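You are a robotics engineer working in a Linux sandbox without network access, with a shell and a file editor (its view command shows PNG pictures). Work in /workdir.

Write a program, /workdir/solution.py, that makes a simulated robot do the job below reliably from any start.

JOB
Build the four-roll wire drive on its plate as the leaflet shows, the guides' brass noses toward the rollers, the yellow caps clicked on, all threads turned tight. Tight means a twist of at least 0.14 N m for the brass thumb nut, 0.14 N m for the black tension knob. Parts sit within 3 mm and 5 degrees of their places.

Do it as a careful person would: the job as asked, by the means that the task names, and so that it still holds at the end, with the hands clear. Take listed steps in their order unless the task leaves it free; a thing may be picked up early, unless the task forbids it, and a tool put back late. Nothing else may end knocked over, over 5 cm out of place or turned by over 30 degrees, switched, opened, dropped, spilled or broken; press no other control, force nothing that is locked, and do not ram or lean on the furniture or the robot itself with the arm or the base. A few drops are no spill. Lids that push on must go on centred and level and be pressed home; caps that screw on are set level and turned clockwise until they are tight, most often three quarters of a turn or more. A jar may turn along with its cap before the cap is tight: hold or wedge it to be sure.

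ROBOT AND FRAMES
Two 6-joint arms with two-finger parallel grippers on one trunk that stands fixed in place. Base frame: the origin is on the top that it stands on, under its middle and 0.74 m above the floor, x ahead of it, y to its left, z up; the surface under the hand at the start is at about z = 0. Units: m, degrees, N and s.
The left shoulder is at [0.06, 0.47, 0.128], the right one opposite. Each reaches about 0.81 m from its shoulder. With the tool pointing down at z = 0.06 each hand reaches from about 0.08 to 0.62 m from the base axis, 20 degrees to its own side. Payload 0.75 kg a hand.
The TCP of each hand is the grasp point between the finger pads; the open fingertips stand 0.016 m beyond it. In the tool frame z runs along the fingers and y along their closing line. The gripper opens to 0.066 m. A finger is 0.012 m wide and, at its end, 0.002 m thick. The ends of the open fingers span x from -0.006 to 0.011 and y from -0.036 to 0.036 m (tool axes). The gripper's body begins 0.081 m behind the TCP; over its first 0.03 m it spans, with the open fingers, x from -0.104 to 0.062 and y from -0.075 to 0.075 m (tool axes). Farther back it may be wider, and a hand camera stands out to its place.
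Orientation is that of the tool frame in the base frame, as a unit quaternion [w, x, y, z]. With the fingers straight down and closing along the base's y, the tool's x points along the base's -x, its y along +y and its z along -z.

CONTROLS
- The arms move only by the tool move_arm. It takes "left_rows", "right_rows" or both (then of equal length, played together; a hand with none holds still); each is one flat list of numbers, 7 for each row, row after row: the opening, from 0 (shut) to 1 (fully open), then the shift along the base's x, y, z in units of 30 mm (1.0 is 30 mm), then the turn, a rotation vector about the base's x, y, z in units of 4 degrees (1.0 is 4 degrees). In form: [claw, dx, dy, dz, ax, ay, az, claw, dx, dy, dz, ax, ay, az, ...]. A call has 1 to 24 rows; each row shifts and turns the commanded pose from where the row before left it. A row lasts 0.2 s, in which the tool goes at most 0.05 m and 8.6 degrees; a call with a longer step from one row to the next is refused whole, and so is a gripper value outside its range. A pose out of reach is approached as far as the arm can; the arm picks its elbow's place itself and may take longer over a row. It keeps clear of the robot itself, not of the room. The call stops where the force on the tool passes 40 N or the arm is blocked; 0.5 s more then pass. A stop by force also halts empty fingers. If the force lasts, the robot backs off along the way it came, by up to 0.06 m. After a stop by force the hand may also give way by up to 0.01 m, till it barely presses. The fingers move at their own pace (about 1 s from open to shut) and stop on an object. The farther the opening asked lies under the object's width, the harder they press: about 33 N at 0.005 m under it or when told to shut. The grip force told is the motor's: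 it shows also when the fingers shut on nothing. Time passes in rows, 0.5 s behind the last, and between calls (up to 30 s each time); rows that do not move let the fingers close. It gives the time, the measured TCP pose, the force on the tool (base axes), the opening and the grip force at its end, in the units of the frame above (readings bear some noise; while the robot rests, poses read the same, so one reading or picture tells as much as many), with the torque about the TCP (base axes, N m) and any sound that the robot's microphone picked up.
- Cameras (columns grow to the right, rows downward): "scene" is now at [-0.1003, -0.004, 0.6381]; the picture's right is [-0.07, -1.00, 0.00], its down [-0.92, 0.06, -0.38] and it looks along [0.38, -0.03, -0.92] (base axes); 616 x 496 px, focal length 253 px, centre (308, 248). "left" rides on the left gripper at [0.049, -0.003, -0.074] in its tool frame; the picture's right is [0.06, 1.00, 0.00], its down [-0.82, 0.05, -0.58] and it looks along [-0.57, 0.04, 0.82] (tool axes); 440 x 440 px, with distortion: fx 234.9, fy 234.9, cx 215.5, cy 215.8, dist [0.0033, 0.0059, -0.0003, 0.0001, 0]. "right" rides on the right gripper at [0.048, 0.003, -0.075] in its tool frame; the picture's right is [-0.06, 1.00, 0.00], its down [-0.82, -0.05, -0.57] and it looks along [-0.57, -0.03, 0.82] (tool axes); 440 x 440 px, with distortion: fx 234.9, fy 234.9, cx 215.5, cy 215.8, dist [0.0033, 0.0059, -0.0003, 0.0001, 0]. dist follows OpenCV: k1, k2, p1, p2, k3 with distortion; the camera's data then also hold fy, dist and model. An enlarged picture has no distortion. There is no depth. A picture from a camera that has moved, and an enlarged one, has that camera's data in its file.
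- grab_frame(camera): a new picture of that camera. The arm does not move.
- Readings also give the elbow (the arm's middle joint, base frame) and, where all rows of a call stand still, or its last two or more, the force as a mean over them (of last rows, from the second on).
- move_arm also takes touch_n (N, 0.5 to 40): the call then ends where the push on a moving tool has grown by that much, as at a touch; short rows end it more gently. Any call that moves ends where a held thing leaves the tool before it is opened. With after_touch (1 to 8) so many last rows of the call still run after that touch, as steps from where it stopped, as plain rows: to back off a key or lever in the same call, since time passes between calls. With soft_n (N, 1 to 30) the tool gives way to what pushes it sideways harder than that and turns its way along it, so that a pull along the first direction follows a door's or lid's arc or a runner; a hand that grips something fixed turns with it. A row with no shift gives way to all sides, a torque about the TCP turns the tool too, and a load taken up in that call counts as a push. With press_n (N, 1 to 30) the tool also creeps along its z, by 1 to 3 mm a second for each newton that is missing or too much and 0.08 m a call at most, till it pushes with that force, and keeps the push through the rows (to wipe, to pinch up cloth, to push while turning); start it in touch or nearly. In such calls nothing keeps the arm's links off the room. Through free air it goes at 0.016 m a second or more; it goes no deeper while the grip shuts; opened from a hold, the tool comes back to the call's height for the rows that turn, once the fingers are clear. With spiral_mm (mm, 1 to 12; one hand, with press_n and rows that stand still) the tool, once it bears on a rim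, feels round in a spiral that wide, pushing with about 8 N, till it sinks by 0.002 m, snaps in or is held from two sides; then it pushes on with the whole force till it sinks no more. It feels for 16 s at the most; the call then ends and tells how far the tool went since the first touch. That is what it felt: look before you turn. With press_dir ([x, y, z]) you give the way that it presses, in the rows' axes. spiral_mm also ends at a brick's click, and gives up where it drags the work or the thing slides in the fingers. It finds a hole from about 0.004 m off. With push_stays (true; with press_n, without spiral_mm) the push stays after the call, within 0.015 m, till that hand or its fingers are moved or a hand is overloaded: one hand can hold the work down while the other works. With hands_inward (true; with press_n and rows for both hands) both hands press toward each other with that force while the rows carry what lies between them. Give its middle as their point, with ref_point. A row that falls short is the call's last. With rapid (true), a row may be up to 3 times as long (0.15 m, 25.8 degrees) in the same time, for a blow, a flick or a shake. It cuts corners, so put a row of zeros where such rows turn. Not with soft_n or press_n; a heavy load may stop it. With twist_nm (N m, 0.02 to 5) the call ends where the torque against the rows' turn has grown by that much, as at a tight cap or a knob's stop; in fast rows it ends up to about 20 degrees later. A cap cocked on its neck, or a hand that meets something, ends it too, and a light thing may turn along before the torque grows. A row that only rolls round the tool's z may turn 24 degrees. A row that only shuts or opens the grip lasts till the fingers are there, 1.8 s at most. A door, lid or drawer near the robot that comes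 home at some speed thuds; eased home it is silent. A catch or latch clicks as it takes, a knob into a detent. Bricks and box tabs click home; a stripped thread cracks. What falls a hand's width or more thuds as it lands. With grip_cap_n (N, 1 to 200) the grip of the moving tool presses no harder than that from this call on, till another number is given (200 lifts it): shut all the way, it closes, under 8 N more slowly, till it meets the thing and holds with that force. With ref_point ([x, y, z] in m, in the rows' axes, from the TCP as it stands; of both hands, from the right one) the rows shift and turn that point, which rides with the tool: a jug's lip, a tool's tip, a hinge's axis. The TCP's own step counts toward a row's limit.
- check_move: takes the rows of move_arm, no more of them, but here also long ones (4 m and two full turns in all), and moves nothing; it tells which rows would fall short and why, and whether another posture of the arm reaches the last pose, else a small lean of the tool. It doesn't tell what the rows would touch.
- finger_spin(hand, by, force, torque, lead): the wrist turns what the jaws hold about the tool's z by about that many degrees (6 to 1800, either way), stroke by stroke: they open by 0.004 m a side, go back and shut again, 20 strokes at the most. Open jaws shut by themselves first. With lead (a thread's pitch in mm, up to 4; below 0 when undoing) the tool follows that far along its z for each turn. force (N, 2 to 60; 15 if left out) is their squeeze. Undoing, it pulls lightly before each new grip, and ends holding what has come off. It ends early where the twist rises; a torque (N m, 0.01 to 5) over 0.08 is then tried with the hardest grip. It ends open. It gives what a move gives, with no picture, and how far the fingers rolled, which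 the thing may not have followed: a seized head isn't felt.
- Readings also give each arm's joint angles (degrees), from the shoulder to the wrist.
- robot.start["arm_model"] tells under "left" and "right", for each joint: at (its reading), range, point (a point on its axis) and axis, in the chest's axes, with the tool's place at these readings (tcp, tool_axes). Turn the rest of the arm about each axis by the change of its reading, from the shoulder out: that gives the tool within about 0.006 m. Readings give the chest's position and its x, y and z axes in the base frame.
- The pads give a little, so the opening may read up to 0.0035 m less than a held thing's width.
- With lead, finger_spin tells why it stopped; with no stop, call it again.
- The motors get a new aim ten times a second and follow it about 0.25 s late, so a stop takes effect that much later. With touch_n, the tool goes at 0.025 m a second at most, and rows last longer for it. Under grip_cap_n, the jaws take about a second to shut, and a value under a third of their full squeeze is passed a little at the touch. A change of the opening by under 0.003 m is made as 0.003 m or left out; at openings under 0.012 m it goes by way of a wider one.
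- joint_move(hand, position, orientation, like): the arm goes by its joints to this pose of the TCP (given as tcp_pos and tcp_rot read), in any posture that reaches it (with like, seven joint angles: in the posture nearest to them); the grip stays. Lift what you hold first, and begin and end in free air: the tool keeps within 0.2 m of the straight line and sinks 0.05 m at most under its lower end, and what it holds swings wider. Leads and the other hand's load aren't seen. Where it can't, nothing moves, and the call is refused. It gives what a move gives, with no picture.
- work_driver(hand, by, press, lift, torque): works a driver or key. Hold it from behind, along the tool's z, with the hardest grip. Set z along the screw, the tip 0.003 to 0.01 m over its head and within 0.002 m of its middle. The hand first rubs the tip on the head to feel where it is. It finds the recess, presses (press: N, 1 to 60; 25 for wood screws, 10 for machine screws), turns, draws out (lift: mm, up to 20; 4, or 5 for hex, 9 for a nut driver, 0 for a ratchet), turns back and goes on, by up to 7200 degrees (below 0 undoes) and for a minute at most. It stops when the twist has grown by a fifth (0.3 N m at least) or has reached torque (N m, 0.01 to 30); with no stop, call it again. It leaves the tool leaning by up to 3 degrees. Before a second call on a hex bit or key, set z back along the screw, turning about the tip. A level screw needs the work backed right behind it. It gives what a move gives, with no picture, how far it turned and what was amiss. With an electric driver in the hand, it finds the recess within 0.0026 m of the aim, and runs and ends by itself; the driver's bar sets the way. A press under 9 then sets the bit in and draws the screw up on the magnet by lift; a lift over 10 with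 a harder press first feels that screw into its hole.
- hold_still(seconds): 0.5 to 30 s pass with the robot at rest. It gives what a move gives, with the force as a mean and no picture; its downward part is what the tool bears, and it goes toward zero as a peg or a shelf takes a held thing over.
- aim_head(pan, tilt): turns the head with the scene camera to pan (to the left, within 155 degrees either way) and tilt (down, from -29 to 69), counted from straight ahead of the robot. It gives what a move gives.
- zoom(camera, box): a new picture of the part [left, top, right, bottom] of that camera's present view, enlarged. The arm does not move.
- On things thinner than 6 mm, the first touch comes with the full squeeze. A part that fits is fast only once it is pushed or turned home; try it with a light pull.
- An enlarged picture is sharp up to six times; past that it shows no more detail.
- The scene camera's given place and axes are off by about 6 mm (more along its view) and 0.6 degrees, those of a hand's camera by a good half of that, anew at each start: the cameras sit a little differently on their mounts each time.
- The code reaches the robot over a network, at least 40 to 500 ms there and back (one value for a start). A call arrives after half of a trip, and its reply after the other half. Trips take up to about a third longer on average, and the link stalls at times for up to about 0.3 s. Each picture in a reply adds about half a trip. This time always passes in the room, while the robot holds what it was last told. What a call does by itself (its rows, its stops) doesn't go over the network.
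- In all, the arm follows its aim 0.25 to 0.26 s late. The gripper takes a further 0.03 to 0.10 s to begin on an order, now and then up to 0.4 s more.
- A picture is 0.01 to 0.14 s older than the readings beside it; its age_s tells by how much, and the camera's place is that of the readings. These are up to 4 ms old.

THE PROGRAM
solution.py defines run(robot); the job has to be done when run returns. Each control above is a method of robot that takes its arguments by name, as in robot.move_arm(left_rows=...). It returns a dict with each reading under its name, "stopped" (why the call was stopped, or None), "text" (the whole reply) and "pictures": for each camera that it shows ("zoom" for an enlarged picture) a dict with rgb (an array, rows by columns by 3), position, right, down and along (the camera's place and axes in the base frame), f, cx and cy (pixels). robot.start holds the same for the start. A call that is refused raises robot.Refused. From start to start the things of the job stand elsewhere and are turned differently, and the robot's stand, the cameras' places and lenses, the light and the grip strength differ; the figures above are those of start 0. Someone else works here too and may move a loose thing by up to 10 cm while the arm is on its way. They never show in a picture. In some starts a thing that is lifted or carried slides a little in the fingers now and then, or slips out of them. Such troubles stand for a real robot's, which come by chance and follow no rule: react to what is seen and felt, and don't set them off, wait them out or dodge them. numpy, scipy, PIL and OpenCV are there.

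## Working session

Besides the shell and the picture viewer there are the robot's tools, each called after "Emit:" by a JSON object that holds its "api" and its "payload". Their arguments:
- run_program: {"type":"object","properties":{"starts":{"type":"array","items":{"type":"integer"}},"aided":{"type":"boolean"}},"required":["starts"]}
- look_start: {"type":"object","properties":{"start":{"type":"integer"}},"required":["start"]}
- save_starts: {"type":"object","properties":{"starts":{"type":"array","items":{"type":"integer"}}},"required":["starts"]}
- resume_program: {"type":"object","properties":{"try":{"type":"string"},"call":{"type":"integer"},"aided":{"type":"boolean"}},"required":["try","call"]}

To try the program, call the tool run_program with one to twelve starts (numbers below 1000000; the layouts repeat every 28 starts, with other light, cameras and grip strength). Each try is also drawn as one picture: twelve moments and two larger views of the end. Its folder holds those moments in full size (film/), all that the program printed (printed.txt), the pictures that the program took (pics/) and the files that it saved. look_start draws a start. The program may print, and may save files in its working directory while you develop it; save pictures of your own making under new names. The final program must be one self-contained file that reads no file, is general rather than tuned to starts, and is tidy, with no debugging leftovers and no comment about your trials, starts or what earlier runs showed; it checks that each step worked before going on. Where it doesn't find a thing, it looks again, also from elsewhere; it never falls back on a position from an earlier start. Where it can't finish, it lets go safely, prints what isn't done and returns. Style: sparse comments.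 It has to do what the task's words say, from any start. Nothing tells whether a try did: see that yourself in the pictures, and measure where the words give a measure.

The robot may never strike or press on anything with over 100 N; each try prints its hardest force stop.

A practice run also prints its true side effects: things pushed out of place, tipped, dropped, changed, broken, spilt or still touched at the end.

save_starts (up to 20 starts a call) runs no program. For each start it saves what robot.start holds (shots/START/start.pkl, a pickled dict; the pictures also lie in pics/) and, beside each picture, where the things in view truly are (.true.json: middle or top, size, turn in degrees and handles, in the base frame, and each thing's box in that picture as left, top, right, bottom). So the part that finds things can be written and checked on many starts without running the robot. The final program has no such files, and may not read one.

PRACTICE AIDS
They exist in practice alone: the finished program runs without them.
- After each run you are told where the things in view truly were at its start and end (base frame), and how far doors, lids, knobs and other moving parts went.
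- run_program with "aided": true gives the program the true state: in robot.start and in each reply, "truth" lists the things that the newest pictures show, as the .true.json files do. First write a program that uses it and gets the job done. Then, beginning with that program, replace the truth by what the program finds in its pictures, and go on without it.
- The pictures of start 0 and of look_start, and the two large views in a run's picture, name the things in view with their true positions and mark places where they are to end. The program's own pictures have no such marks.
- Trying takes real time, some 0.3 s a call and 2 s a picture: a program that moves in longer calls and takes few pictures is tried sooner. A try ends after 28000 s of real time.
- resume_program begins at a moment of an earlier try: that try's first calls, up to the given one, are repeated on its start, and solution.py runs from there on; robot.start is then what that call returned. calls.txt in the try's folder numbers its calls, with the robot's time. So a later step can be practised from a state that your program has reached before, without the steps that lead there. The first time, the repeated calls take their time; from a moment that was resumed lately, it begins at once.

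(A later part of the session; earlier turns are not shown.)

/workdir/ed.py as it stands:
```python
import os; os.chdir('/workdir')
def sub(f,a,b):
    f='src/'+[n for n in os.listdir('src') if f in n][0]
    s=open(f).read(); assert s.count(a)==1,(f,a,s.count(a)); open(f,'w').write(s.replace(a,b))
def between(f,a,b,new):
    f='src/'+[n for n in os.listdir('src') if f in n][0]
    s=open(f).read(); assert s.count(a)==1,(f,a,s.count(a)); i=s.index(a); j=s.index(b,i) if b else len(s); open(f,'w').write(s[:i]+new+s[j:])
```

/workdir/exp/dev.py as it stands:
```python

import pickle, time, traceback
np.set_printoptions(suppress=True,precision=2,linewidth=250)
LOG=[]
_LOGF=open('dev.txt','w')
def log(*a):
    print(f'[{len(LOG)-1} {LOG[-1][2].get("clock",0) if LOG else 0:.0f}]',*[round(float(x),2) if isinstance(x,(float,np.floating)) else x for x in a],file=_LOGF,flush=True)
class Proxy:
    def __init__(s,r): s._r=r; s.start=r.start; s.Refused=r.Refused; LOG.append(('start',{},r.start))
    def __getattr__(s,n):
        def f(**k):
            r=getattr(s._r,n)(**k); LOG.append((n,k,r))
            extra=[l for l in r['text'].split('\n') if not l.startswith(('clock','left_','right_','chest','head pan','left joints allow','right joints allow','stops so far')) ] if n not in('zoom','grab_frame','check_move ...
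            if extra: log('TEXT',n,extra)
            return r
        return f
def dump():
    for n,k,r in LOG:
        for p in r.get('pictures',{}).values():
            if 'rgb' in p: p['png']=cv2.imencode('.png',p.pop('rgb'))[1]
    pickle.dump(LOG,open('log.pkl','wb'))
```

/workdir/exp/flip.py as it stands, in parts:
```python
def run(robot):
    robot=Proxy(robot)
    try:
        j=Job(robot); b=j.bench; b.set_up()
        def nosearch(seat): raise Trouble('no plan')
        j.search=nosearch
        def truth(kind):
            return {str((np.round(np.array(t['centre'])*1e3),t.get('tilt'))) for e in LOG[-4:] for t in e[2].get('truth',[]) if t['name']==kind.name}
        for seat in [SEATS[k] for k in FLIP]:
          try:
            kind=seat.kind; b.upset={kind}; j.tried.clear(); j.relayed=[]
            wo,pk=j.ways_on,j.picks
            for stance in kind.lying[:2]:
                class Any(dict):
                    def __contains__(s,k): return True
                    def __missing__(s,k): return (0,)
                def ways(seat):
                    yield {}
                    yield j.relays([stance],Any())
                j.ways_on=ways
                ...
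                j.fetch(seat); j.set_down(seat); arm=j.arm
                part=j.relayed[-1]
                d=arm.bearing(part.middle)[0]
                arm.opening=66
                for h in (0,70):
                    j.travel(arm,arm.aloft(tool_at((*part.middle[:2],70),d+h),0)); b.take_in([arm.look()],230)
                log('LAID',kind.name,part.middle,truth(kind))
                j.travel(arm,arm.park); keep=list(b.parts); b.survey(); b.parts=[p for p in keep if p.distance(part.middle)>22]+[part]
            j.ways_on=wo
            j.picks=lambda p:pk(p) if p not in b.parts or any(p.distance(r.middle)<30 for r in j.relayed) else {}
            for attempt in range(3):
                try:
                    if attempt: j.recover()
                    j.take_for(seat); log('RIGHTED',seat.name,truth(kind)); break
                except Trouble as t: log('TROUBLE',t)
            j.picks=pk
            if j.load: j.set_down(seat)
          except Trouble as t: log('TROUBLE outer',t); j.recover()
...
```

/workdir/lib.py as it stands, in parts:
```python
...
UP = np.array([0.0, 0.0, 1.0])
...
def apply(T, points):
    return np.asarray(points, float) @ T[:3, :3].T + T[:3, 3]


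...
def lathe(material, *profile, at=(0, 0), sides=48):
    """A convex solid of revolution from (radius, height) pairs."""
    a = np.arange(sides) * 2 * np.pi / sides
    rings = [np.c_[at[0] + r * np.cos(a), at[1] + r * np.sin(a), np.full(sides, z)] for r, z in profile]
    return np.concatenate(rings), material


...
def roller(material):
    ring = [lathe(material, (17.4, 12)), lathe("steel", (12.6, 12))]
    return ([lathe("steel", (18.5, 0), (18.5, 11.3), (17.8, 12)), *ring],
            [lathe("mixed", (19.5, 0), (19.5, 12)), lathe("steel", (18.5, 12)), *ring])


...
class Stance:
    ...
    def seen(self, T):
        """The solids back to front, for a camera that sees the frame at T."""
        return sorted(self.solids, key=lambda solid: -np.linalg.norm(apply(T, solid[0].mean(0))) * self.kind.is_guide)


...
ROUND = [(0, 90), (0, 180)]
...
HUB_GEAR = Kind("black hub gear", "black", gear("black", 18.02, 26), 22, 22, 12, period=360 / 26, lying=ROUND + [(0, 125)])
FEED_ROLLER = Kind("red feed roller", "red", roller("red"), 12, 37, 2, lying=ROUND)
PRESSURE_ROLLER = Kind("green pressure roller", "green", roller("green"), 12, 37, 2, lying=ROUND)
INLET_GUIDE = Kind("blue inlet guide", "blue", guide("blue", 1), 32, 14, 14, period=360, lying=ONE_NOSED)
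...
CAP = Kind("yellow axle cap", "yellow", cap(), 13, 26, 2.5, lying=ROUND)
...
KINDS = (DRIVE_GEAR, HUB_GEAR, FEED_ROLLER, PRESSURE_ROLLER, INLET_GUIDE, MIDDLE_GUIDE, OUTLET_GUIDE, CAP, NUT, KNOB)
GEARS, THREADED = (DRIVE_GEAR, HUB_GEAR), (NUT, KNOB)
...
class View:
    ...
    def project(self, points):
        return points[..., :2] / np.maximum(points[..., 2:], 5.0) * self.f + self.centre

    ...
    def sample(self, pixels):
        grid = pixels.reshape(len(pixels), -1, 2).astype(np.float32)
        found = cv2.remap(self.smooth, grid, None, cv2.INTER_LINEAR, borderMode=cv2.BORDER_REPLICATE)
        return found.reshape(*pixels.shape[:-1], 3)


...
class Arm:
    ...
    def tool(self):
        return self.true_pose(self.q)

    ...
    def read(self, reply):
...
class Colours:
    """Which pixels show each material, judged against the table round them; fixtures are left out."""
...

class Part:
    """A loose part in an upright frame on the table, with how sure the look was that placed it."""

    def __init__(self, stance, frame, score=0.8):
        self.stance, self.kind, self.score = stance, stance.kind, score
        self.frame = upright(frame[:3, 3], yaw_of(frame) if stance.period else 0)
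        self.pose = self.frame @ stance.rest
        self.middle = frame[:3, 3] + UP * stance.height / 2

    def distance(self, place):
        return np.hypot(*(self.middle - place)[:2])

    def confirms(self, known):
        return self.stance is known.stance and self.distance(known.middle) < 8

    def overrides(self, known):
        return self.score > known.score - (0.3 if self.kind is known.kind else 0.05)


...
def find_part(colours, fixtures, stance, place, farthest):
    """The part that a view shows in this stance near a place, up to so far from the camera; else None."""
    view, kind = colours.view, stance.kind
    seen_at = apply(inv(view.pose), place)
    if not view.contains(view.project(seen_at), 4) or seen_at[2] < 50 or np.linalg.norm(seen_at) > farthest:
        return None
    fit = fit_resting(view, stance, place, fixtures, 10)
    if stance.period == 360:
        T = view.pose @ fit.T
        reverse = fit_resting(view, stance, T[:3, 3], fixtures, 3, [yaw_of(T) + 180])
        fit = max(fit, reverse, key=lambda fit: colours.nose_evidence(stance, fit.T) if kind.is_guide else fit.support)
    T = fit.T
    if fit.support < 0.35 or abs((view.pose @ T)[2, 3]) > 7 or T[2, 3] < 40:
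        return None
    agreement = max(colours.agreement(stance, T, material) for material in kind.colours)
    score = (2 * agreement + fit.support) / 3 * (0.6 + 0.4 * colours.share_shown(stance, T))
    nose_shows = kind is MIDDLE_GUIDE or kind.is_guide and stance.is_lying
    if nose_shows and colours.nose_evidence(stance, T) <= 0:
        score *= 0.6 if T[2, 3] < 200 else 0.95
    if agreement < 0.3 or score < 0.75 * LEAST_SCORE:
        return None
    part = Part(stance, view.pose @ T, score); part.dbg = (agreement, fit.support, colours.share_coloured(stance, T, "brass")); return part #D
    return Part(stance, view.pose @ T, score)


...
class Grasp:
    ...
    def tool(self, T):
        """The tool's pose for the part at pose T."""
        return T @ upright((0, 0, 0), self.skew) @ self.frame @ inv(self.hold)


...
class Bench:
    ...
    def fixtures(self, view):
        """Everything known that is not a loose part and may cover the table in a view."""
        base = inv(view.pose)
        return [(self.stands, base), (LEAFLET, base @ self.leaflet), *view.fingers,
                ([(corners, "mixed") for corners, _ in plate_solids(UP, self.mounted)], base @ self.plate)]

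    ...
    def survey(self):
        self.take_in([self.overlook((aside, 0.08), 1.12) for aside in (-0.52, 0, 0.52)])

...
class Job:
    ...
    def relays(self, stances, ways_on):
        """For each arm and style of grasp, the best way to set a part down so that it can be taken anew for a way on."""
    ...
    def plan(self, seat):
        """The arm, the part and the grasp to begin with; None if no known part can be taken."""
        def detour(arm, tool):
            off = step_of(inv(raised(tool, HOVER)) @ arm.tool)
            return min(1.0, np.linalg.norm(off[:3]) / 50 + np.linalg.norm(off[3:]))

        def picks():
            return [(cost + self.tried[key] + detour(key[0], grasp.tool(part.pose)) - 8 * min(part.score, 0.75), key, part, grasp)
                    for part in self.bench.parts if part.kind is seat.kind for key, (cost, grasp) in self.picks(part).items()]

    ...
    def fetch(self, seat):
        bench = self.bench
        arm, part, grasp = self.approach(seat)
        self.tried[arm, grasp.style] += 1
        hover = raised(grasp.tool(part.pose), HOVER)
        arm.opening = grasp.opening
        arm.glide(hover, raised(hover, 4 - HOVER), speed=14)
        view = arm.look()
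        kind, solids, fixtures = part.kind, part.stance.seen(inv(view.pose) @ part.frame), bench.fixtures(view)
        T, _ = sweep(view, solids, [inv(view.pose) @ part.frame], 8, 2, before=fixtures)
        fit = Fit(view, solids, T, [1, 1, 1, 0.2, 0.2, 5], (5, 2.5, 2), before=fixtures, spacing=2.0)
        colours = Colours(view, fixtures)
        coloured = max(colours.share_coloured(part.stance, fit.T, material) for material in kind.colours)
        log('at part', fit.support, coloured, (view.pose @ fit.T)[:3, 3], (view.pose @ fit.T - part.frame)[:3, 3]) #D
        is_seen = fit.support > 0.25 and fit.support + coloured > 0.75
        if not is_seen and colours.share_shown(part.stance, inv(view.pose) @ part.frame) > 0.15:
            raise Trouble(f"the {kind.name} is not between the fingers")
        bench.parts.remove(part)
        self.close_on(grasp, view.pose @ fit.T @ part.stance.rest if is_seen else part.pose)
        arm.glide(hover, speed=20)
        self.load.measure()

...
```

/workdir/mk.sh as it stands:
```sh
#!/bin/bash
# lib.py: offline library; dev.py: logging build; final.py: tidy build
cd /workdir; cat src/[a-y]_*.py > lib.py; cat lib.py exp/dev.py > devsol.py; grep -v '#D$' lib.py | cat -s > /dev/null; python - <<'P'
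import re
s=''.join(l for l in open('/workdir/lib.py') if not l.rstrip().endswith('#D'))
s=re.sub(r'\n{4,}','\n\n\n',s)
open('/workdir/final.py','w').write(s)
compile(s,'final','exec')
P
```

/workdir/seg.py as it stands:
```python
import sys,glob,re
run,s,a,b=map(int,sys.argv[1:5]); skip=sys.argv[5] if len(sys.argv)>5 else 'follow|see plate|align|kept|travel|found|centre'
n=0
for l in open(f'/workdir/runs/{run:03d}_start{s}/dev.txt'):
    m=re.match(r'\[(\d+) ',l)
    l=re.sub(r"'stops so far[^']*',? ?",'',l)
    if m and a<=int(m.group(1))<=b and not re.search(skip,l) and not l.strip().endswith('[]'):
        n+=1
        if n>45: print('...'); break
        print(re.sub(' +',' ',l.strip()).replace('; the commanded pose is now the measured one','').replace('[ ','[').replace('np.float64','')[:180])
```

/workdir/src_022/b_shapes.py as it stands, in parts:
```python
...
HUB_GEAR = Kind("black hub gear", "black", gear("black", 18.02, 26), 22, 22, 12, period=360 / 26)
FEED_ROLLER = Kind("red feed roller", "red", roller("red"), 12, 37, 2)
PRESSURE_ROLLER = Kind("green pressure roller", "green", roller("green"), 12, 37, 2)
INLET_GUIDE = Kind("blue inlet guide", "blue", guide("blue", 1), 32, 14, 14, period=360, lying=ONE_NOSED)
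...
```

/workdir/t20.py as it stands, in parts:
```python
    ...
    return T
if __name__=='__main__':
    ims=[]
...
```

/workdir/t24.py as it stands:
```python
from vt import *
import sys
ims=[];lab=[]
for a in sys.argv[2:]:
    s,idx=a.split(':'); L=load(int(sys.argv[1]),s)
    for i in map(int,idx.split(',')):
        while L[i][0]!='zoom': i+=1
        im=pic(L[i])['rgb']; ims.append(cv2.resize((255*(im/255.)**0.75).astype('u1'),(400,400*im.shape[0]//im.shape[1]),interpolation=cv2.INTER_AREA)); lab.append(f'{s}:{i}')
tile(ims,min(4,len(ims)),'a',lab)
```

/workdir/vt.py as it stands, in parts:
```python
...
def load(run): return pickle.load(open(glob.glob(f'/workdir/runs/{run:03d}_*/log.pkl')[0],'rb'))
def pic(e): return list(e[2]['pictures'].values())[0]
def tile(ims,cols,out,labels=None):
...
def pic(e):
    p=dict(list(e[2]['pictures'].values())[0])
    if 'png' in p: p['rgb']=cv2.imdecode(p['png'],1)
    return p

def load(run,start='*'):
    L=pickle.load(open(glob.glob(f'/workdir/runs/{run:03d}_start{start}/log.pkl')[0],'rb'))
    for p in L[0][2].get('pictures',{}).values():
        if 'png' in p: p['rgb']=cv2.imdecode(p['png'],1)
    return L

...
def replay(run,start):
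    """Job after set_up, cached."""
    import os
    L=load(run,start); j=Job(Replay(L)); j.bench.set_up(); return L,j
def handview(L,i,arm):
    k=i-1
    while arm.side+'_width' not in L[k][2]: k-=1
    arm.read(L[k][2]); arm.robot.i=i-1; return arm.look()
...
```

Emit:
{"api": "run_program", "payload": {"starts": [9,5,3], "aided": true}}

```text
start 9: the program ran to its end; ended at 343 s after 137 calls; force stops 0; side effects: none; picture: runs/024_start9/film.png
truly, at the start (base frame, m): cream drive gear middle [0.202, -0.085, 0.011], turned 62.0 degrees; black hub gear middle [0.07, 0.295, 0.011], turned 90.0 degrees; red feed roller middle [0.273, -0.168, 0.006], turned 81.0 degrees; black hub gear middle [0.388, 0.231, 0.011], turned 48.0 degrees; red feed roller middle [0.446, -0.281, 0.006], turned -12.0 degrees; black hub gear middle [0.51, 0.188, 0.011], turned -2.0 degrees; green pressure roller middle [0.449, -0.034, 0.006], turned 14.0 degrees; green pressure roller middle [0.135, -0.209, 0.006], turned 144.0 degrees; blue inlet guide middle [0.25, 0.471, 0.016], turned 55.0 degrees; orange outlet guide middle [0.184, 0.064, 0.016], turned -105.0 degrees; brass thumb nut middle [0.298, -0.321, 0.015], turned -104.0 degrees; brass thumb nut middle [0.514, -0.099, 0.015], turned -21.0 degrees; yellow axle cap middle [0.224, 0.118, 0.007], turned 56.0 degrees; yellow axle cap middle [0.36, -0.207, 0.007], turned 87.0 degrees; black tension knob middle [0.344, 0.318, 0.016], turned -65.0 degrees; black tension knob middle [0.427, -0.157, 0.016], turned -130.0 degrees
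truly, at the end (base frame, m): cream drive gear middle [0.206, 0.115, 0.011], turned 76.0 degrees; black hub gear middle [0.07, 0.295, 0.011], turned 90.0 degrees; red feed roller middle [0.16, -0.139, 0.018], turned 180.0 degrees; black hub gear middle [0.389, 0.23, 0.011], turned 47.0 degrees; red feed roller middle [0.446, -0.281, 0.006], turned -12.0 degrees; black hub gear middle [0.51, 0.188, 0.011], turned -2.0 degrees; green pressure roller middle [0.449, -0.034, 0.006], turned 14.0 degrees; black hub gear middle [0.529, 0.421, 0.011], turned 84.0 degrees; green pressure roller middle [0.135, -0.209, 0.006], turned 144.0 degrees; blue inlet guide middle [0.25, 0.471, 0.016], turned 55.0 degrees; white middle guide middle [0.581, 0.262, 0.016], turned 67.0 degrees; orange outlet guide middle [0.184, 0.064, 0.016], turned -105.0 degrees; brass thumb nut middle [0.298, -0.321, 0.015], turned -104.0 degrees; brass thumb nut middle [0.514, -0.099, 0.015], turned -21.0 degrees; yellow axle cap middle [0.23, 0.117, 0.007], turned 54.0 degrees; yellow axle cap middle [0.295, -0.068, 0.007], turned 116.0 degrees

start 5: the program ran to its end; ended at 347 s after 128 calls; force stops 1, the hardest at 41 N; side effects: wf keeper2 is still touched; picture: runs/024_start5/film.png
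truly, at the start (base frame, m): cream drive gear middle [0.125, 0.114, 0.011], turned -102.0 degrees; black hub gear middle [0.416, 0.295, 0.011], turned -123.0 degrees; red feed roller middle [0.41, -0.14, 0.006], turned -151.0 degrees; black hub gear middle [0.241, 0.216, 0.011], turned -80.0 degrees; red feed roller middle [0.456, -0.031, 0.006], turned 19.0 degrees; black hub gear middle [0.429, 0.396, 0.011], turned 145.0 degrees; green pressure roller middle [0.291, -0.164, 0.006], turned 121.0 degrees; black hub gear middle [0.341, 0.156, 0.011], turned 121.0 degrees; green pressure roller middle [0.174, -0.02, 0.006], turned 159.0 degrees; blue inlet guide middle [0.027, 0.093, 0.016], turned -153.0 degrees; white middle guide middle [0.103, 0.303, 0.016], turned -1.0 degrees; orange outlet guide middle [0.12, 0.209, 0.016], turned -9.0 degrees; brass thumb nut middle [0.304, -0.384, 0.015], turned -164.0 degrees; brass thumb nut middle [0.209, -0.146, 0.015], turned 115.0 degrees; yellow axle cap middle [0.32, -0.265, 0.007], turned 86.0 degrees; yellow axle cap middle [0.35, -0.383, 0.007], turned 0.0 degrees
truly, at the end (base frame, m): cream drive gear middle [0.4, 0.105, 0.021], turned 1.0 degrees; black hub gear middle [0.416, 0.295, 0.011], turned -123.0 degrees; red feed roller middle [0.157, -0.215, 0.018], turned -135.0 degrees; black hub gear middle [0.241, 0.216, 0.011], turned -80.0 degrees; red feed roller middle [0.456, -0.031, 0.006], turned 19.0 degrees; black hub gear middle [0.429, 0.396, 0.011], turned 145.0 degrees; green pressure roller middle [0.291, -0.164, 0.006], turned 121.0 degrees; black hub gear middle [0.089, 0.17, 0.017], turned 89.0 degrees; green pressure roller middle [0.174, -0.02, 0.006], turned 159.0 degrees; blue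 inlet guide middle [0.027, 0.093, 0.016], turned -153.0 degrees; white middle guide middle [0.103, 0.303, 0.016], turned -1.0 degrees; orange outlet guide middle [0.12, 0.209, 0.016], turned -9.0 degrees; brass thumb nut middle [0.304, -0.384, 0.015], turned -164.0 degrees; brass thumb nut middle [0.209, -0.146, 0.015], turned 115.0 degrees; yellow axle cap middle [0.284, -0.466, 0.192], turned 99.0 degrees; yellow axle cap middle [0.35, -0.383, 0.007], turned 0.0 degrees

start 3: the program ran to its end; ended at 431 s after 170 calls; force stops 0; side effects: none; picture: runs/024_start3/film.png
truly, at the start (base frame, m): cream drive gear middle [0.226, 0.314, 0.011], turned 77.0 degrees; black hub gear middle [0.16, 0.033, 0.011], turned -80.0 degrees; red feed roller middle [0.065, -0.306, 0.006], turned -117.0 degrees; black hub gear middle [0.394, 0.085, 0.011], turned -167.0 degrees; red feed roller middle [0.167, -0.373, 0.006], turned 144.0 degrees; black hub gear middle [0.327, 0.237, 0.011], turned 73.0 degrees; green pressure roller middle [0.061, -0.204, 0.006], turned 20.0 degrees; black hub gear middle [0.243, 0.504, 0.011], turned -4.0 degrees; green pressure roller middle [0.264, -0.16, 0.006], turned -161.0 degrees; blue inlet guide middle [0.152, 0.189, 0.016], turned 144.0 degrees; white middle guide middle [0.283, 0.345, 0.016], turned -109.0 degrees; orange outlet guide middle [0.171, 0.282, 0.016], turned -72.0 degrees; brass thumb nut middle [0.454, -0.293, 0.015], turned 14.0 degrees; brass thumb nut middle [0.238, -0.273, 0.015], turned -144.0 degrees; yellow axle cap middle [0.45, 0.13, 0.007], turned 43.0 degrees; yellow axle cap middle [0.168, -0.126, 0.007], turned -73.0 degrees
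truly, at the end (base frame, m): cream drive gear middle [0.347, -0.151, 0.011], turned -120.0 degrees; black hub gear middle [0.16, 0.033, 0.011], turned -80.0 degrees; red feed roller middle [0.198, -0.178, 0.018], turned 95.0 degrees; black hub gear middle [0.394, 0.085, 0.011], turned -167.0 degrees; red feed roller middle [0.167, -0.373, 0.006], turned 144.0 degrees; black hub gear middle [0.327, 0.237, 0.011], turned 73.0 degrees; green pressure roller middle [0.061, -0.204, 0.006], turned 20.0 degrees; black hub gear middle [0.083, 0.15, 0.017], turned -136.0 degrees; green pressure roller middle [0.264, -0.16, 0.006], turned -161.0 degrees; blue inlet guide middle [0.152, 0.189, 0.016], turned 144.0 degrees; white middle guide middle [0.283, 0.345, 0.016], turned -109.0 degrees; orange outlet guide middle [0.171, 0.282, 0.016], turned -72.0 degrees; brass thumb nut middle [0.238, -0.273, 0.015], turned -144.0 degrees; yellow axle cap middle [0.23, 0.211, 0.013], turned 91.0 degrees; yellow axle cap middle [0.168, -0.126, 0.007], turned -73.0 degrees; black tension knob middle [0.087, 0.256, 0.016], turned 166.0 degrees
```

```bash
cd /workdir; for s in 9 5 3; do echo == $s; grep -E "TROUBLE|Error|DONE|RELAY|UNSEEN|REFUSED|LAID|RIGHTED|plan |gripped" runs/024_start$s/dev.txt | sed 's/array//g; s/  */ /g' | cut -c1-150 | head -60; done
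```

```text
== 9
[26 0] plan red feed roller (front left) right [ 271.87 -171.21 -0.02] pick 0 47 12.0 53.0
[29 0] plan red feed roller (front left) right [ 270.88 -170.28 0.02] pick 0 47 12.0 53.0
[36 76] gripped 35.2 32.8
[37 78] RELAY right [ 150. -135. 18.5] True 180 47
[48 0] LAID red feed roller [ 150. -135. 18.5] {'(([ 160., -138., 18.]), 90)', '(([ 446., -281., 6.]), 0)'}
[53 0] TROUBLE outer no plan
[55 119] plan yellow axle cap (rear left) right [ 356.03 -211.1 -0.29] pick 345 47 12.0 42.0
[57 0] plan yellow axle cap (rear left) right [ 357.88 -211.36 -0.84] pick 345 47 12.0 42.0
[61 138] gripped 24.6 33.0
[62 140] RELAY right [ 225. -165. 12.93] True 180 47
[73 0] LAID yellow axle cap [ 225. -165. 12.93] {'(([ 225., -165., 13.]), 90)', '(([224., 118., 7.]), 0)'}
[78 0] plan yellow axle cap (rear left) right [ 218.5 -165. 12.93] pick 0 -133 12.0 42.0
[81 0] plan yellow axle cap (rear left) right [ 215.29 -165.73 12.75] pick 0 -133 12.0 42.0
[85 197] gripped 24.6 33.0
[86 199] RELAY right [ 285. -120. 6.42] True 240 -133
[87 202] TROUBLE outer the right arm did not get there: stopped in row 6 (right hand): the held thing left the tool; the commanded pose is now the mea
[95 0] plan black hub gear (front left) left [513.72 180.62 -0.02] pick 285 50 12.0 38.0
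[98 0] plan black hub gear (front left) left [536.63 414.02 -0.02] pick 45 50 12.0 38.0
[101 0] plan black hub gear (front left) left [394.04 226.62 -0.05] pick 240 50 12.0 38.0
[104 0] plan black hub gear (front left) left [394.66 225.63 0.57] pick 240 50 12.0 38.0
[111 276] gripped 33.9 32.9
[111 276] TROUBLE outer the fingers missed the black hub gear
[119 0] plan cream drive gear (front) left [203. -86.47 -0.03] pick 315 50 12.0 38.0
[122 0] plan cream drive gear (front) left [205.98 -87.88 -0.22] pick 315 50 12.0 38.0
[127 322] gripped 20.5 32.8
[128 324] RELAY left [165. 150. 22.3] True 180 50
[130 334] TROUBLE outer the left arm did not get there: stopped in row 11 (left hand): the held thing left the tool; the commanded pose is now the mea
[137 0] DONE
== 5
[26 0] plan red feed roller (front left) right [ 416.22 -140.05 -0.03] pick 90 47 12.0 53.0
[29 0] plan red feed roller (front left) right [ 416.39 -141.75 -1.28] pick 90 47 12.0 53.0
[35 78] gripped 35.7 22.5
[36 80] RELAY right [ 165. -210. 18.5] True 180 47
[47 0] LAID red feed roller [ 165. -210. 18.5] {'(([456., -31., 6.]), 0)', '(([ 156., -214., 18.]), 90)'}
[52 0] plan red feed roller (front left) right [ 169.24 -214.24 18.5 ] pick 0 -133 12.0 53.0
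[54 0] TROUBLE outer no plan
[56 127] plan yellow axle cap (rear left) right [ 326.66 -266.35 -0.02] pick 345 47 12.0 42.0
[58 0] plan yellow axle cap (rear left) right [ 324.39 -266.76 -1.1 ] pick 345 47 12.0 42.0
[62 148] gripped 24.7 23.5
[63 150] RELAY right [ 165. -210. 12.93] True 180 47
[67 164] TROUBLE outer the right arm did not get there: stopped in row 5 (right hand): the force on the tool passed its limit at 41 N (the readings ar
[69 167] plan black hub gear (front left) left [245.64 214.67 -0.04] pick 0 -45 12.0 38.0
[74 0] UNSEEN black hub gear [245.64 214.67 -0.04] 0.94
[74 0] plan black hub gear (front left) left [245.64 214.67 -0.04] pick 0 -45 12.0 38.0
[76 0] UNSEEN black hub gear [245.64 214.67 -0.04] 0.79
[76 0] plan black hub gear (front left) left [345.35 157.28 -0.02] pick 255 50 12.0 38.0
[79 0] plan black hub gear (front left) left [346.86 158. 0.71] pick 255 50 12.0 38.0
[83 220] gripped 20.9 23.2
[84 222] RELAY left [ 90. 165. 18.92] True 180 50
[95 0] LAID black hub gear [ 90. 165. 18.92] {'(([ 89., 170., 17.]), 90)', '(([241., 216., 11.]), 0)', '(([416., 295., 11.]), 0)', '(([429., 396., 11.
[99 0] TROUBLE outer no plan
[101 276] plan cream drive gear (front) left [129.89 111.09 -0.13] pick 135 -45 11.15 38.0
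[104 0] plan cream drive gear (front) left [127.32 111.1 -0.03] pick 135 -45 8.58 38.0
[110 302] gripped 20.9 23.2
[111 304] RELAY left [405. 105. 22.3] True 0 -45
[122 0] LAID cream drive gear [405. 105. 22.3] {'(([400., 105., 21.]), 90)'}
[126 0] TROUBLE outer no plan
[128 347] DONE
== 3
[27 0] plan red feed roller (front left) right [ 78.47 -306.81 -0.01] pick 180 47 12.0 53.0
[32 0] plan red feed roller (front left) right [ 76.63 -301.18 1.11] pick 180 47 12.0 53.0
[39 80] gripped 35.7 32.9
[40 82] RELAY right [ 210. -195. 18.5] True 180 47
[51 0] LAID red feed roller [ 210. -195. 18.5] {'(([ 167., -373., 6.]), 0)', '(([ 199., -197., 18.]), 90)'}
[56 0] TROUBLE outer no plan
[58 126] plan yellow axle cap (rear left) left [456.12 134.24 -0.02] pick 270 47 12.0 42.0
[61 0] plan yellow axle cap (rear left) left [459.4 135.94 0.81] pick 270 47 12.0 42.0
[65 146] gripped 24.7 33.2
[66 148] RELAY left [240. 210. 12.93] True 180 47
[77 0] LAID yellow axle cap [240. 210. 12.93] {'(([230., 211., 13.]), 87)', '(([ 168., -126., 7.]), 0)'}
[81 0] TROUBLE outer no plan
[83 191] plan black hub gear (front left) left [245.88 506.36 -0.04] pick 15 -45 12.0 38.0
[85 0] plan black hub gear (front left) left [246.85 506.88 -0.02] pick 15 -45 12.0 38.0
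[91 215] gripped 20.9 33.2
[92 217] RELAY left [ 90. 150. 18.92] True 0 -45
[103 0] LAID black hub gear [ 90. 150. 18.92] {'(([394., 85., 11.]), 0)', '(([ 83., 150., 17.]), 90)', '(([327., 237., 11.]), 0)', '(([160., 33., 11.]
[107 0] TROUBLE outer no plan
[109 270] plan cream drive gear (front) left [231.68 316.47 -0.14] pick 30 -45 12.0 38.0
[111 0] plan cream drive gear (front) left [232.83 315.92 -0.19] pick 30 -45 12.0 38.0
[115 290] gripped 20.5 33.2
[116 292] RELAY left [ 150. -195. 22.3] True 0 -45
[127 0] LAID cream drive gear [ 150. -195. 22.3] {'(([ 134., -195., 21.]), 90)'}
[132 0] plan cream drive gear (front) right [ 157.78 -202.78 22.3 ] pick 0 -133 12.0 58.0
[135 0] plan cream drive gear (front) right [ 152.93 -200.05 22.18] pick 0 -133 12.0 58.0
[142 350] gripped 40.3 33.4
[143 352] RELAY right [ 360. -150. 10.9] True 255 -133
[154 0] LAID cream drive gear [ 360. -150. 10.9] {'(([ 347., -151., 11.]), 180)'}
[159 0] plan cream drive gear (front) right [ 360. -150. 21.8] pick 255 -130 12.0 58.0
[162 0] plan cream drive gear (front) right [ 359.51 -146.02 21.22] pick 255 -130 12.0 58.0
[164 0] TROUBLE the cream drive gear is not between the fingers
[166 417] plan cream drive gear (front) right [ 359.51 -146.02 21.22] pick 255 -133 12.0 58.0
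[168 0] UNSEEN cream drive gear [ 359.51 -146.02 21.22] 0.57
[168 0] TROUBLE no plan
[170 431] TROUBLE no plan
[170 431] DONE
```

```bash
cd /workdir && python t24.py 024 9:45,47,70,72,80 5:44,46,53 3:151,153,161,164; python seg.py 024 3 150 170 follow | grep -E "cream|at part" | cut -c1-150;  python seg.py 024 5 44 68 follow | grep -E "red|at part|TEXT" | cut -c1-150 | head -20
```

```text
[152 0] found cream drive gear LYING [358.05 -148.74 -0.22] 0 0.66 [0.78 0.41 0. ]
[154 0] found cream drive gear LYING [358.32 -147.26 -0.19] 0 0.66 [0.77 0.44 0. ]
[154 0] LAID cream drive gear [360. -150. 10.9] {'(array([347., -151., 11.]), 180)'}
[159 0] found cream drive gear LYING [362.16 -148.4 -0.03] 164 0.71 [0.66 0.82 0. ]
[159 0] plan cream drive gear (front) right [360. -150. 21.8] pick 255 -130 12.0 58.0
[162 0] found cream drive gear LYING [359.51 -146.02 -0.58] 0 0.57 [0.64 0.43 0. ]
[162 0] plan cream drive gear (front) right [359.51 -146.02 21.22] pick 255 -130 12.0 58.0
[164 0] at part 0.17 0.45 [358.45 -146.21 0.31] [-1.07 -0.19 0.88]
[164 0] TROUBLE the cream drive gear is not between the fingers
[166 417] plan cream drive gear (front) right [359.51 -146.02 21.22] pick 255 -133 12.0 58.0
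[168 0] UNSEEN cream drive gear [359.51 -146.02 21.22] 0.57
[47 0] LAID red feed roller [165. -210. 18.5] {'(array([456., -31., 6.]), 0)', '(array([156., -214., 18.]), 90)'}
[52 0] found red feed roller LYING [448.68 -30.57 -0.01] 179 0.84 [0.8 0.92 0. ]
[52 0] found red feed roller LYING [471.22 -31.31 0.01] 0 0.83 [0.75 1. 0. ]
[52 0] plan red feed roller (front left) right [169.24 -214.24 18.5 ] pick 0 -133 12.0 53.0
[60 0] at part 1.0 0.78 [325.5 -267.05 -1.73] [1.11 -0.29 -0.63]
[67 164] TEXT move_arm ['stopped in row 5 (right hand): the force on the tool passed its limit at 41 N (the readings are from after the stop)']
```

View /workdir/v/a.png

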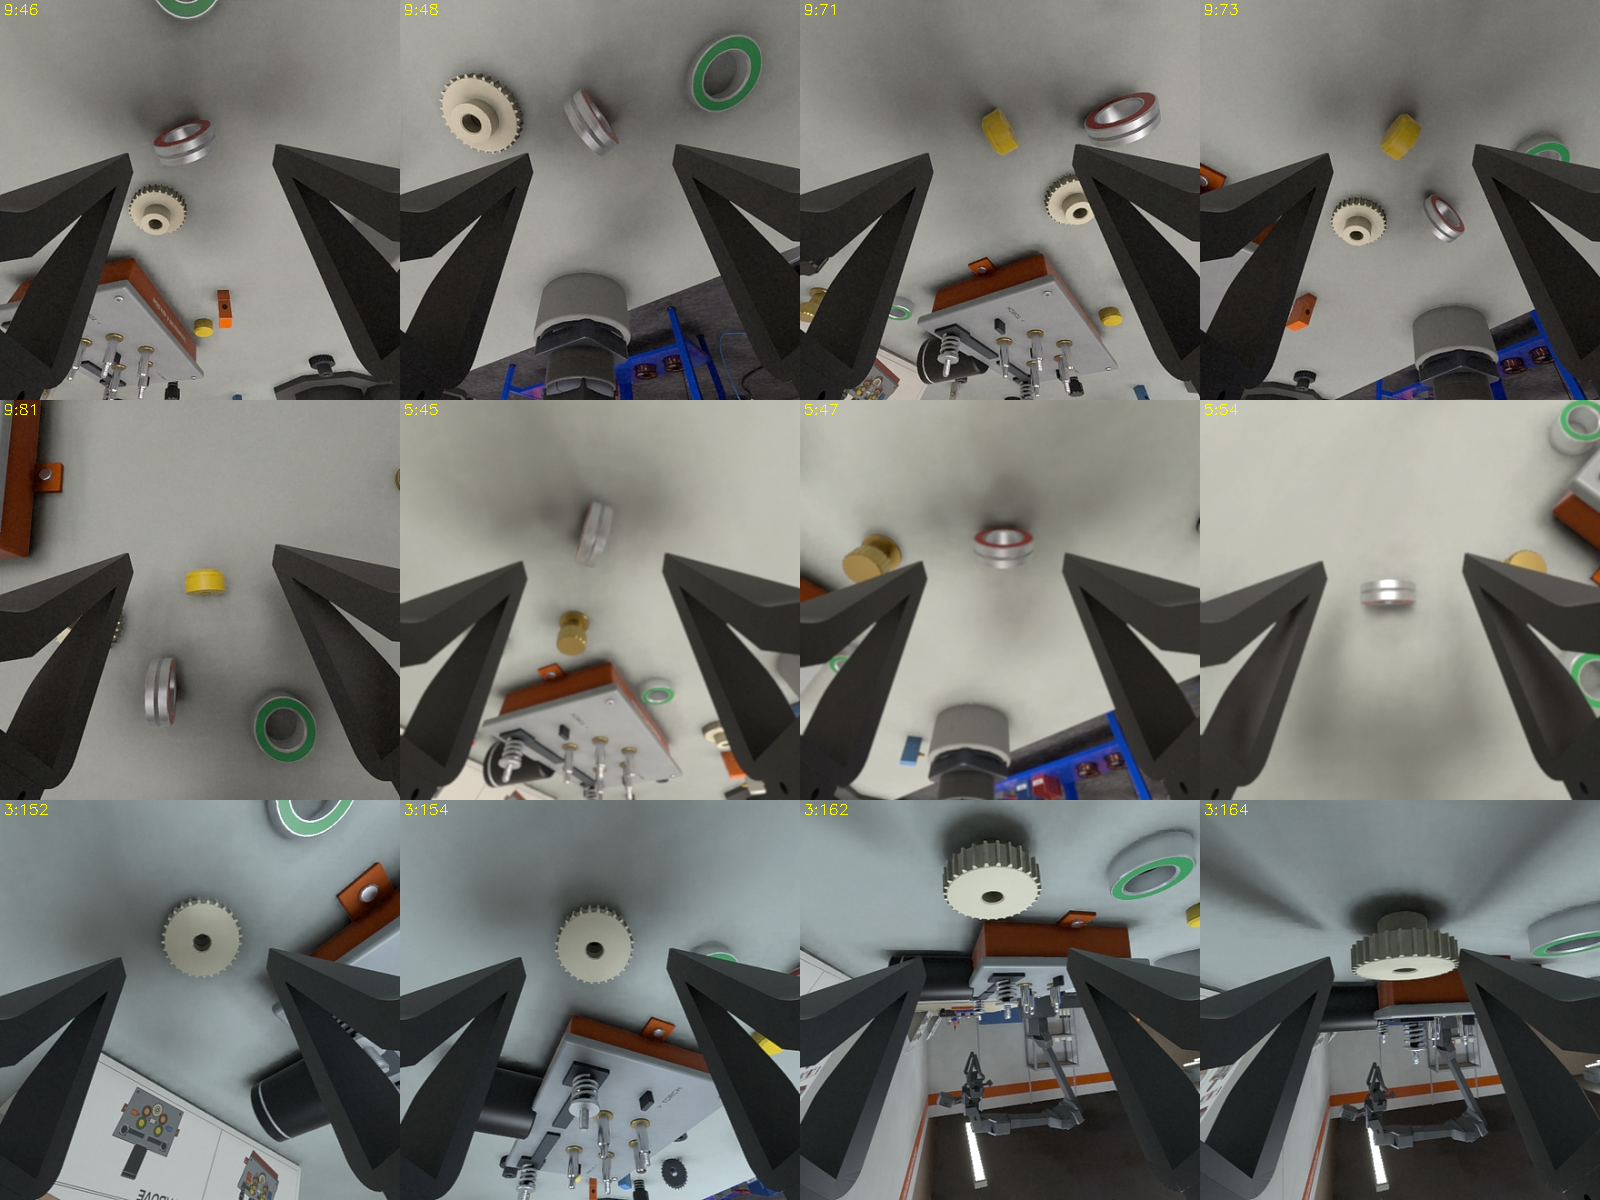

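```bash
cd /workdir && python - <<'P'
from ed import *
sub('shapes','roller("red"), 12, 37, 2, lying=ROUND)','roller("red"), 12, 37, 2)')
sub('shapes','roller("green"), 12, 37, 2, lying=ROUND)','roller("green"), 12, 37, 2)')
sub('shapes','''        return sorted(self.solids, key=lambda solid: -np.linalg.norm(apply(T, solid[0].mean(0))) * self.kind.is_guide)
''','''        if not (self.kind.is_guide or self.is_lying):
            return self.solids
        return sorted(self.solids, key=lambda solid: -np.linalg.norm(apply(T, solid[0].mean(0))))
''')
sub('job','''            return min(1.0, np.linalg.norm(off[:3]) / 50 + np.linalg.norm(off[3:]))
''','''            camera_is_low = tool[2, 0] < -0.6
            return min(1.0, np.linalg.norm(off[:3]) / 50 + np.linalg.norm(off[3:])) + 2 * camera_is_low
''')
sub('job','def detour(arm, tool)','def bother(arm, tool)')
sub('job','+ detour(key[0]','+ bother(key[0]')
sub('job','if not is_seen and colours.share_shown','if not is_seen and coloured < 0.35 and colours.share_shown')
P
./mk.sh; nproc; cat > t48.py <<'P'
from vt import *
import re,sys
from multiprocessing import Pool
def go(a):
    run,s=a
    L,j=replay(run,s); b=j.bench; out=[]
    txt=open(f'runs/{run:03d}_start{s}/dev.txt').read().split('\n')
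    seen=set()
    for l in txt:
        m=re.match(r'\[(\d+) \d+\] plan (cream drive gear|black hub gear|yellow axle cap) \(.*?\) (\w+) \[(.*?)\]',l)
        if not m: continue
        i=int(m[1])
        if L[i][0]!='zoom' or L[i][1]['camera']!=m[3] or i in seen: continue
        seen.add(i)
        kind=[k for k in KINDS if k.name==m[2]][0]; pl=np.array(list(map(float,m[4].split())))+UP*kind.height/2
        arm=b.arms[m[3]=='right']; v=handview(L,i,arm)
        if np.linalg.norm(arm.tool[:3,3]-pl)>90: continue
        fx=b.fixtures(v); c=Colours(v,fx)
        sc=[(lambda p:p.score if p else 0)(find_part(c,fx,st,pl,230)) for st in [kind.standing]+kind.lying]
        out.append((kind.name,run,s,i,np.round(sc,2).tolist()))
    return out
if __name__=='__main__':
    R=sum(Pool(8).map(go,[(22,s) for s in (0,2,12,6,10,11,13,7)]+[(20,s) for s in (1,3,5,8,9)]),[])
    for k in ('cream drive gear','black hub gear','yellow axle cap'):
        r=[x for x in R if x[0]==k]; r.sort(key=lambda x:x[4][0]-max(x[4][1:]))
        print(k,len(r),np.mean([x[4] for x in r],0)); [print('  ',x[1:]) for x in r[:7]]
P
time OMP_NUM_THREADS=1 python t48.py
```

```text
2
cream drive gear 12 [0.8  0.   0.   0.14]
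   (22, 11, 30, [0.81, 0.0, 0.0, 0.62])
   (22, 12, 29, [0.77, 0.0, 0.0, 0.55])
   (20, 5, 28, [0.81, 0.0, 0.0, 0.56])
   (20, 9, 29, [0.76, 0.0, 0.0, 0.0])
   (20, 3, 28, [0.77, 0.0, 0.0, 0.0])
   (22, 6, 29, [0.78, 0.0, 0.0, 0.0])
   (22, 7, 28, [0.8, 0.0, 0.0, 0.0])
black hub gear 68 [0.68 0.54 0.55 0.63]
   (22, 0, 278, [0.0, 0.85, 0.45, 0.0])
   (22, 0, 358, [0.0, 0.84, 0.0, 0.0])
   (22, 0, 340, [0.0, 0.74, 0.0, 0.47])
   (22, 0, 254, [0.0, 0.73, 0.49, 0.56])
   (22, 0, 287, [0.0, 0.73, 0.0, 0.68])
   (22, 0, 331, [0.0, 0.73, 0.0, 0.68])
   (22, 0, 366, [0.0, 0.71, 0.0, 0.49])
yellow axle cap 22 [0.88 0.51 0.86]
   (22, 6, 485, [0.76, 0.62, 0.76])
   (20, 9, 414, [0.73, 0.0, 0.73])
   (22, 2, 477, [0.91, 0.59, 0.9])
   (22, 6, 456, [0.88, 0.64, 0.87])
   (22, 10, 451, [0.9, 0.0, 0.89])
   (20, 1, 397, [0.88, 0.63, 0.87])
   (20, 1, 437, [0.9, 0.65, 0.89])
real	1m17.830s
user	2m28.676s
sys	0m3.615s
```

```bash
cd /workdir && sed -i "s/r=\[x for x in R if x\[0\]==k\]/r=[x for x in R if x[0]==k and not (x[1:3]==(22,0) and x[3]>160)]/" t48.py && echo "    [print(x[3:]) for x in R if x[1:3]==(22,0) and 160<x[3]<260]" >> t48.py && OMP_NUM_THREADS=1 python t48.py | grep -A22 "black hub"; cat > t49.py <<'P'
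from vt import *
ims=[]
for s,idx in((9,(71,73,81,83)),(3,(75,77))):
    L=load(24,s)
    for i in idx:
        while L[i][0]!='zoom': i+=1
        im=pic(L[i])['rgb'].astype(float); m=(im[...,1]>2*im[...,2])&(im[...,0]>im[...,1])&(im[...,0]<1.5*im[...,1])
        n,lab,st,c=cv2.connectedComponentsWithStats(m.astype('u1')); x,y=c[1+st[1:,4].argmax()].astype(int)
        ims.append(cv2.resize(cv2.getRectSubPix(im.astype('u1'),(90,90),(float(x),float(y))),None,fx=4,fy=4,interpolation=cv2.INTER_CUBIC))
tile(ims,3,'a')
P
python t49.py
```

```text
black hub gear 51 [0.84 0.49 0.68 0.71]
   (22, 10, 124, [0.74, 0.48, 0.67, 0.76])
   (20, 5, 166, [0.69, 0.56, 0.66, 0.65])
   (22, 13, 131, [0.85, 0.56, 0.7, 0.79])
   (20, 3, 161, [0.57, 0.43, 0.49, 0.48])
   (20, 9, 110, [0.84, 0.56, 0.7, 0.76])
   (22, 10, 100, [0.81, 0.54, 0.69, 0.73])
   (22, 7, 156, [0.84, 0.5, 0.74, 0.75])
yellow axle cap 22 [0.88 0.51 0.86]
   (22, 6, 485, [0.76, 0.62, 0.76])
   (20, 9, 414, [0.73, 0.0, 0.73])
   (22, 2, 477, [0.91, 0.59, 0.9])
   (22, 6, 456, [0.88, 0.64, 0.87])
   (22, 10, 451, [0.9, 0.0, 0.89])
   (20, 1, 397, [0.88, 0.63, 0.87])
   (20, 1, 437, [0.9, 0.65, 0.89])
(194, [0.48, 0.4, 0.55, 0.0])
(244, [0.0, 0.59, 0.0, 0.47])
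(246, [0.0, 0.51, 0.0, 0.0])
(254, [0.0, 0.73, 0.49, 0.56])
(256, [0.41, 0.72, 0.0, 0.48])
```

View /workdir/v/a.png

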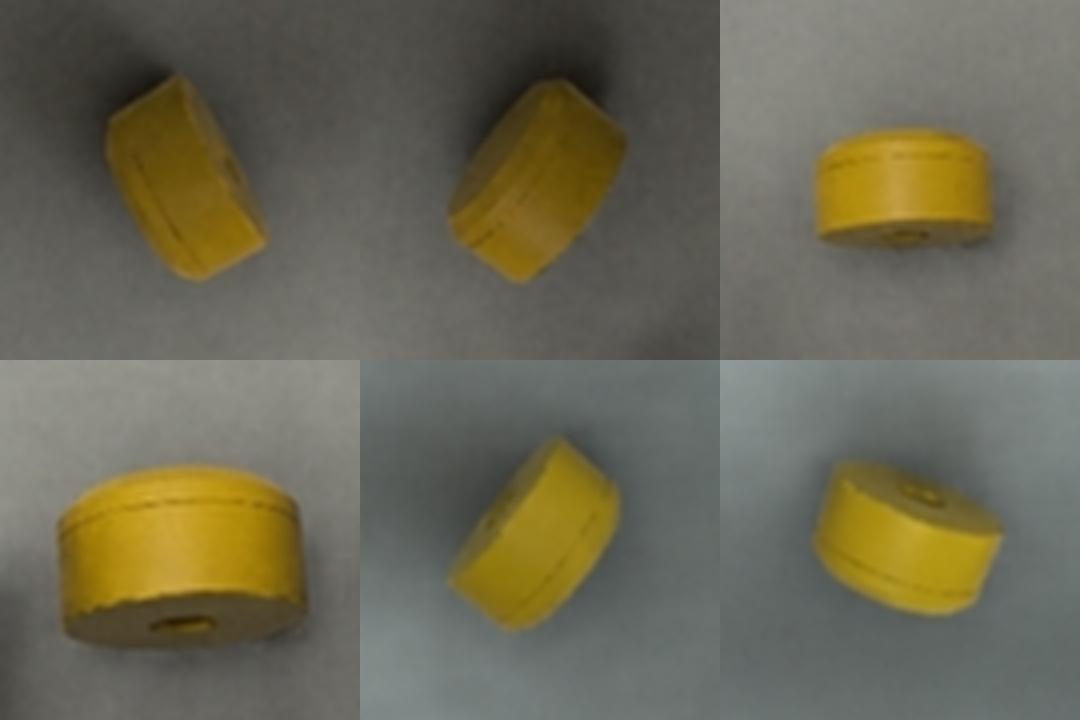

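```bash
cd /workdir && python - <<'P'
from ed import *
sub('detect','''

class Part:
''','''
    def shows_bore(self, stance, T):
        """Whether the middle of a part's upper face is darker than the rest of it."""
        rings = np.array([lathe("face", (radius, stance.height))[0] for radius in (2, 7)])
        middle, rest = self.view.sample(self.view.project(apply(T, rings))).mean((1, 2))
        log('   bore', middle / rest, T[2, 3]) #D
        return middle < 0.88 * rest


class Part:
''')
sub('detect','''    if agreement < 0.3 or score''','''    if kind is CAP and not stance.period and colours.shows_bore(stance, T) != stance.is_lying:
        score *= 0.85
    if kind in GEARS and stance.is_lying:
        score *= 0.95
    if agreement < 0.3 or score''')
s=open('exp/flip.py').read()
s=s.replace("j.relays([stance],Any())","j.relays([stance],Any() if stance is kind.lying[1] else {(a,(-133,0)):(0,) for a in b.arms})")
s=s.replace("j.search=nosearch","se=j.search").replace("wo,pk=j.ways_on,j.picks","wo,pk=j.ways_on,j.picks; j.search=nosearch").replace("            j.ways_on=wo\n","            j.ways_on=wo; b.survey(); j.tried.clear()\n")
open('exp/flip.py','w').write(s)
P
./mk.sh; (cat lib.py exp/dev.py exp/flip.py; echo "FLIP=(12,1,0)") > solution.py
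```

```text
(no output)
```

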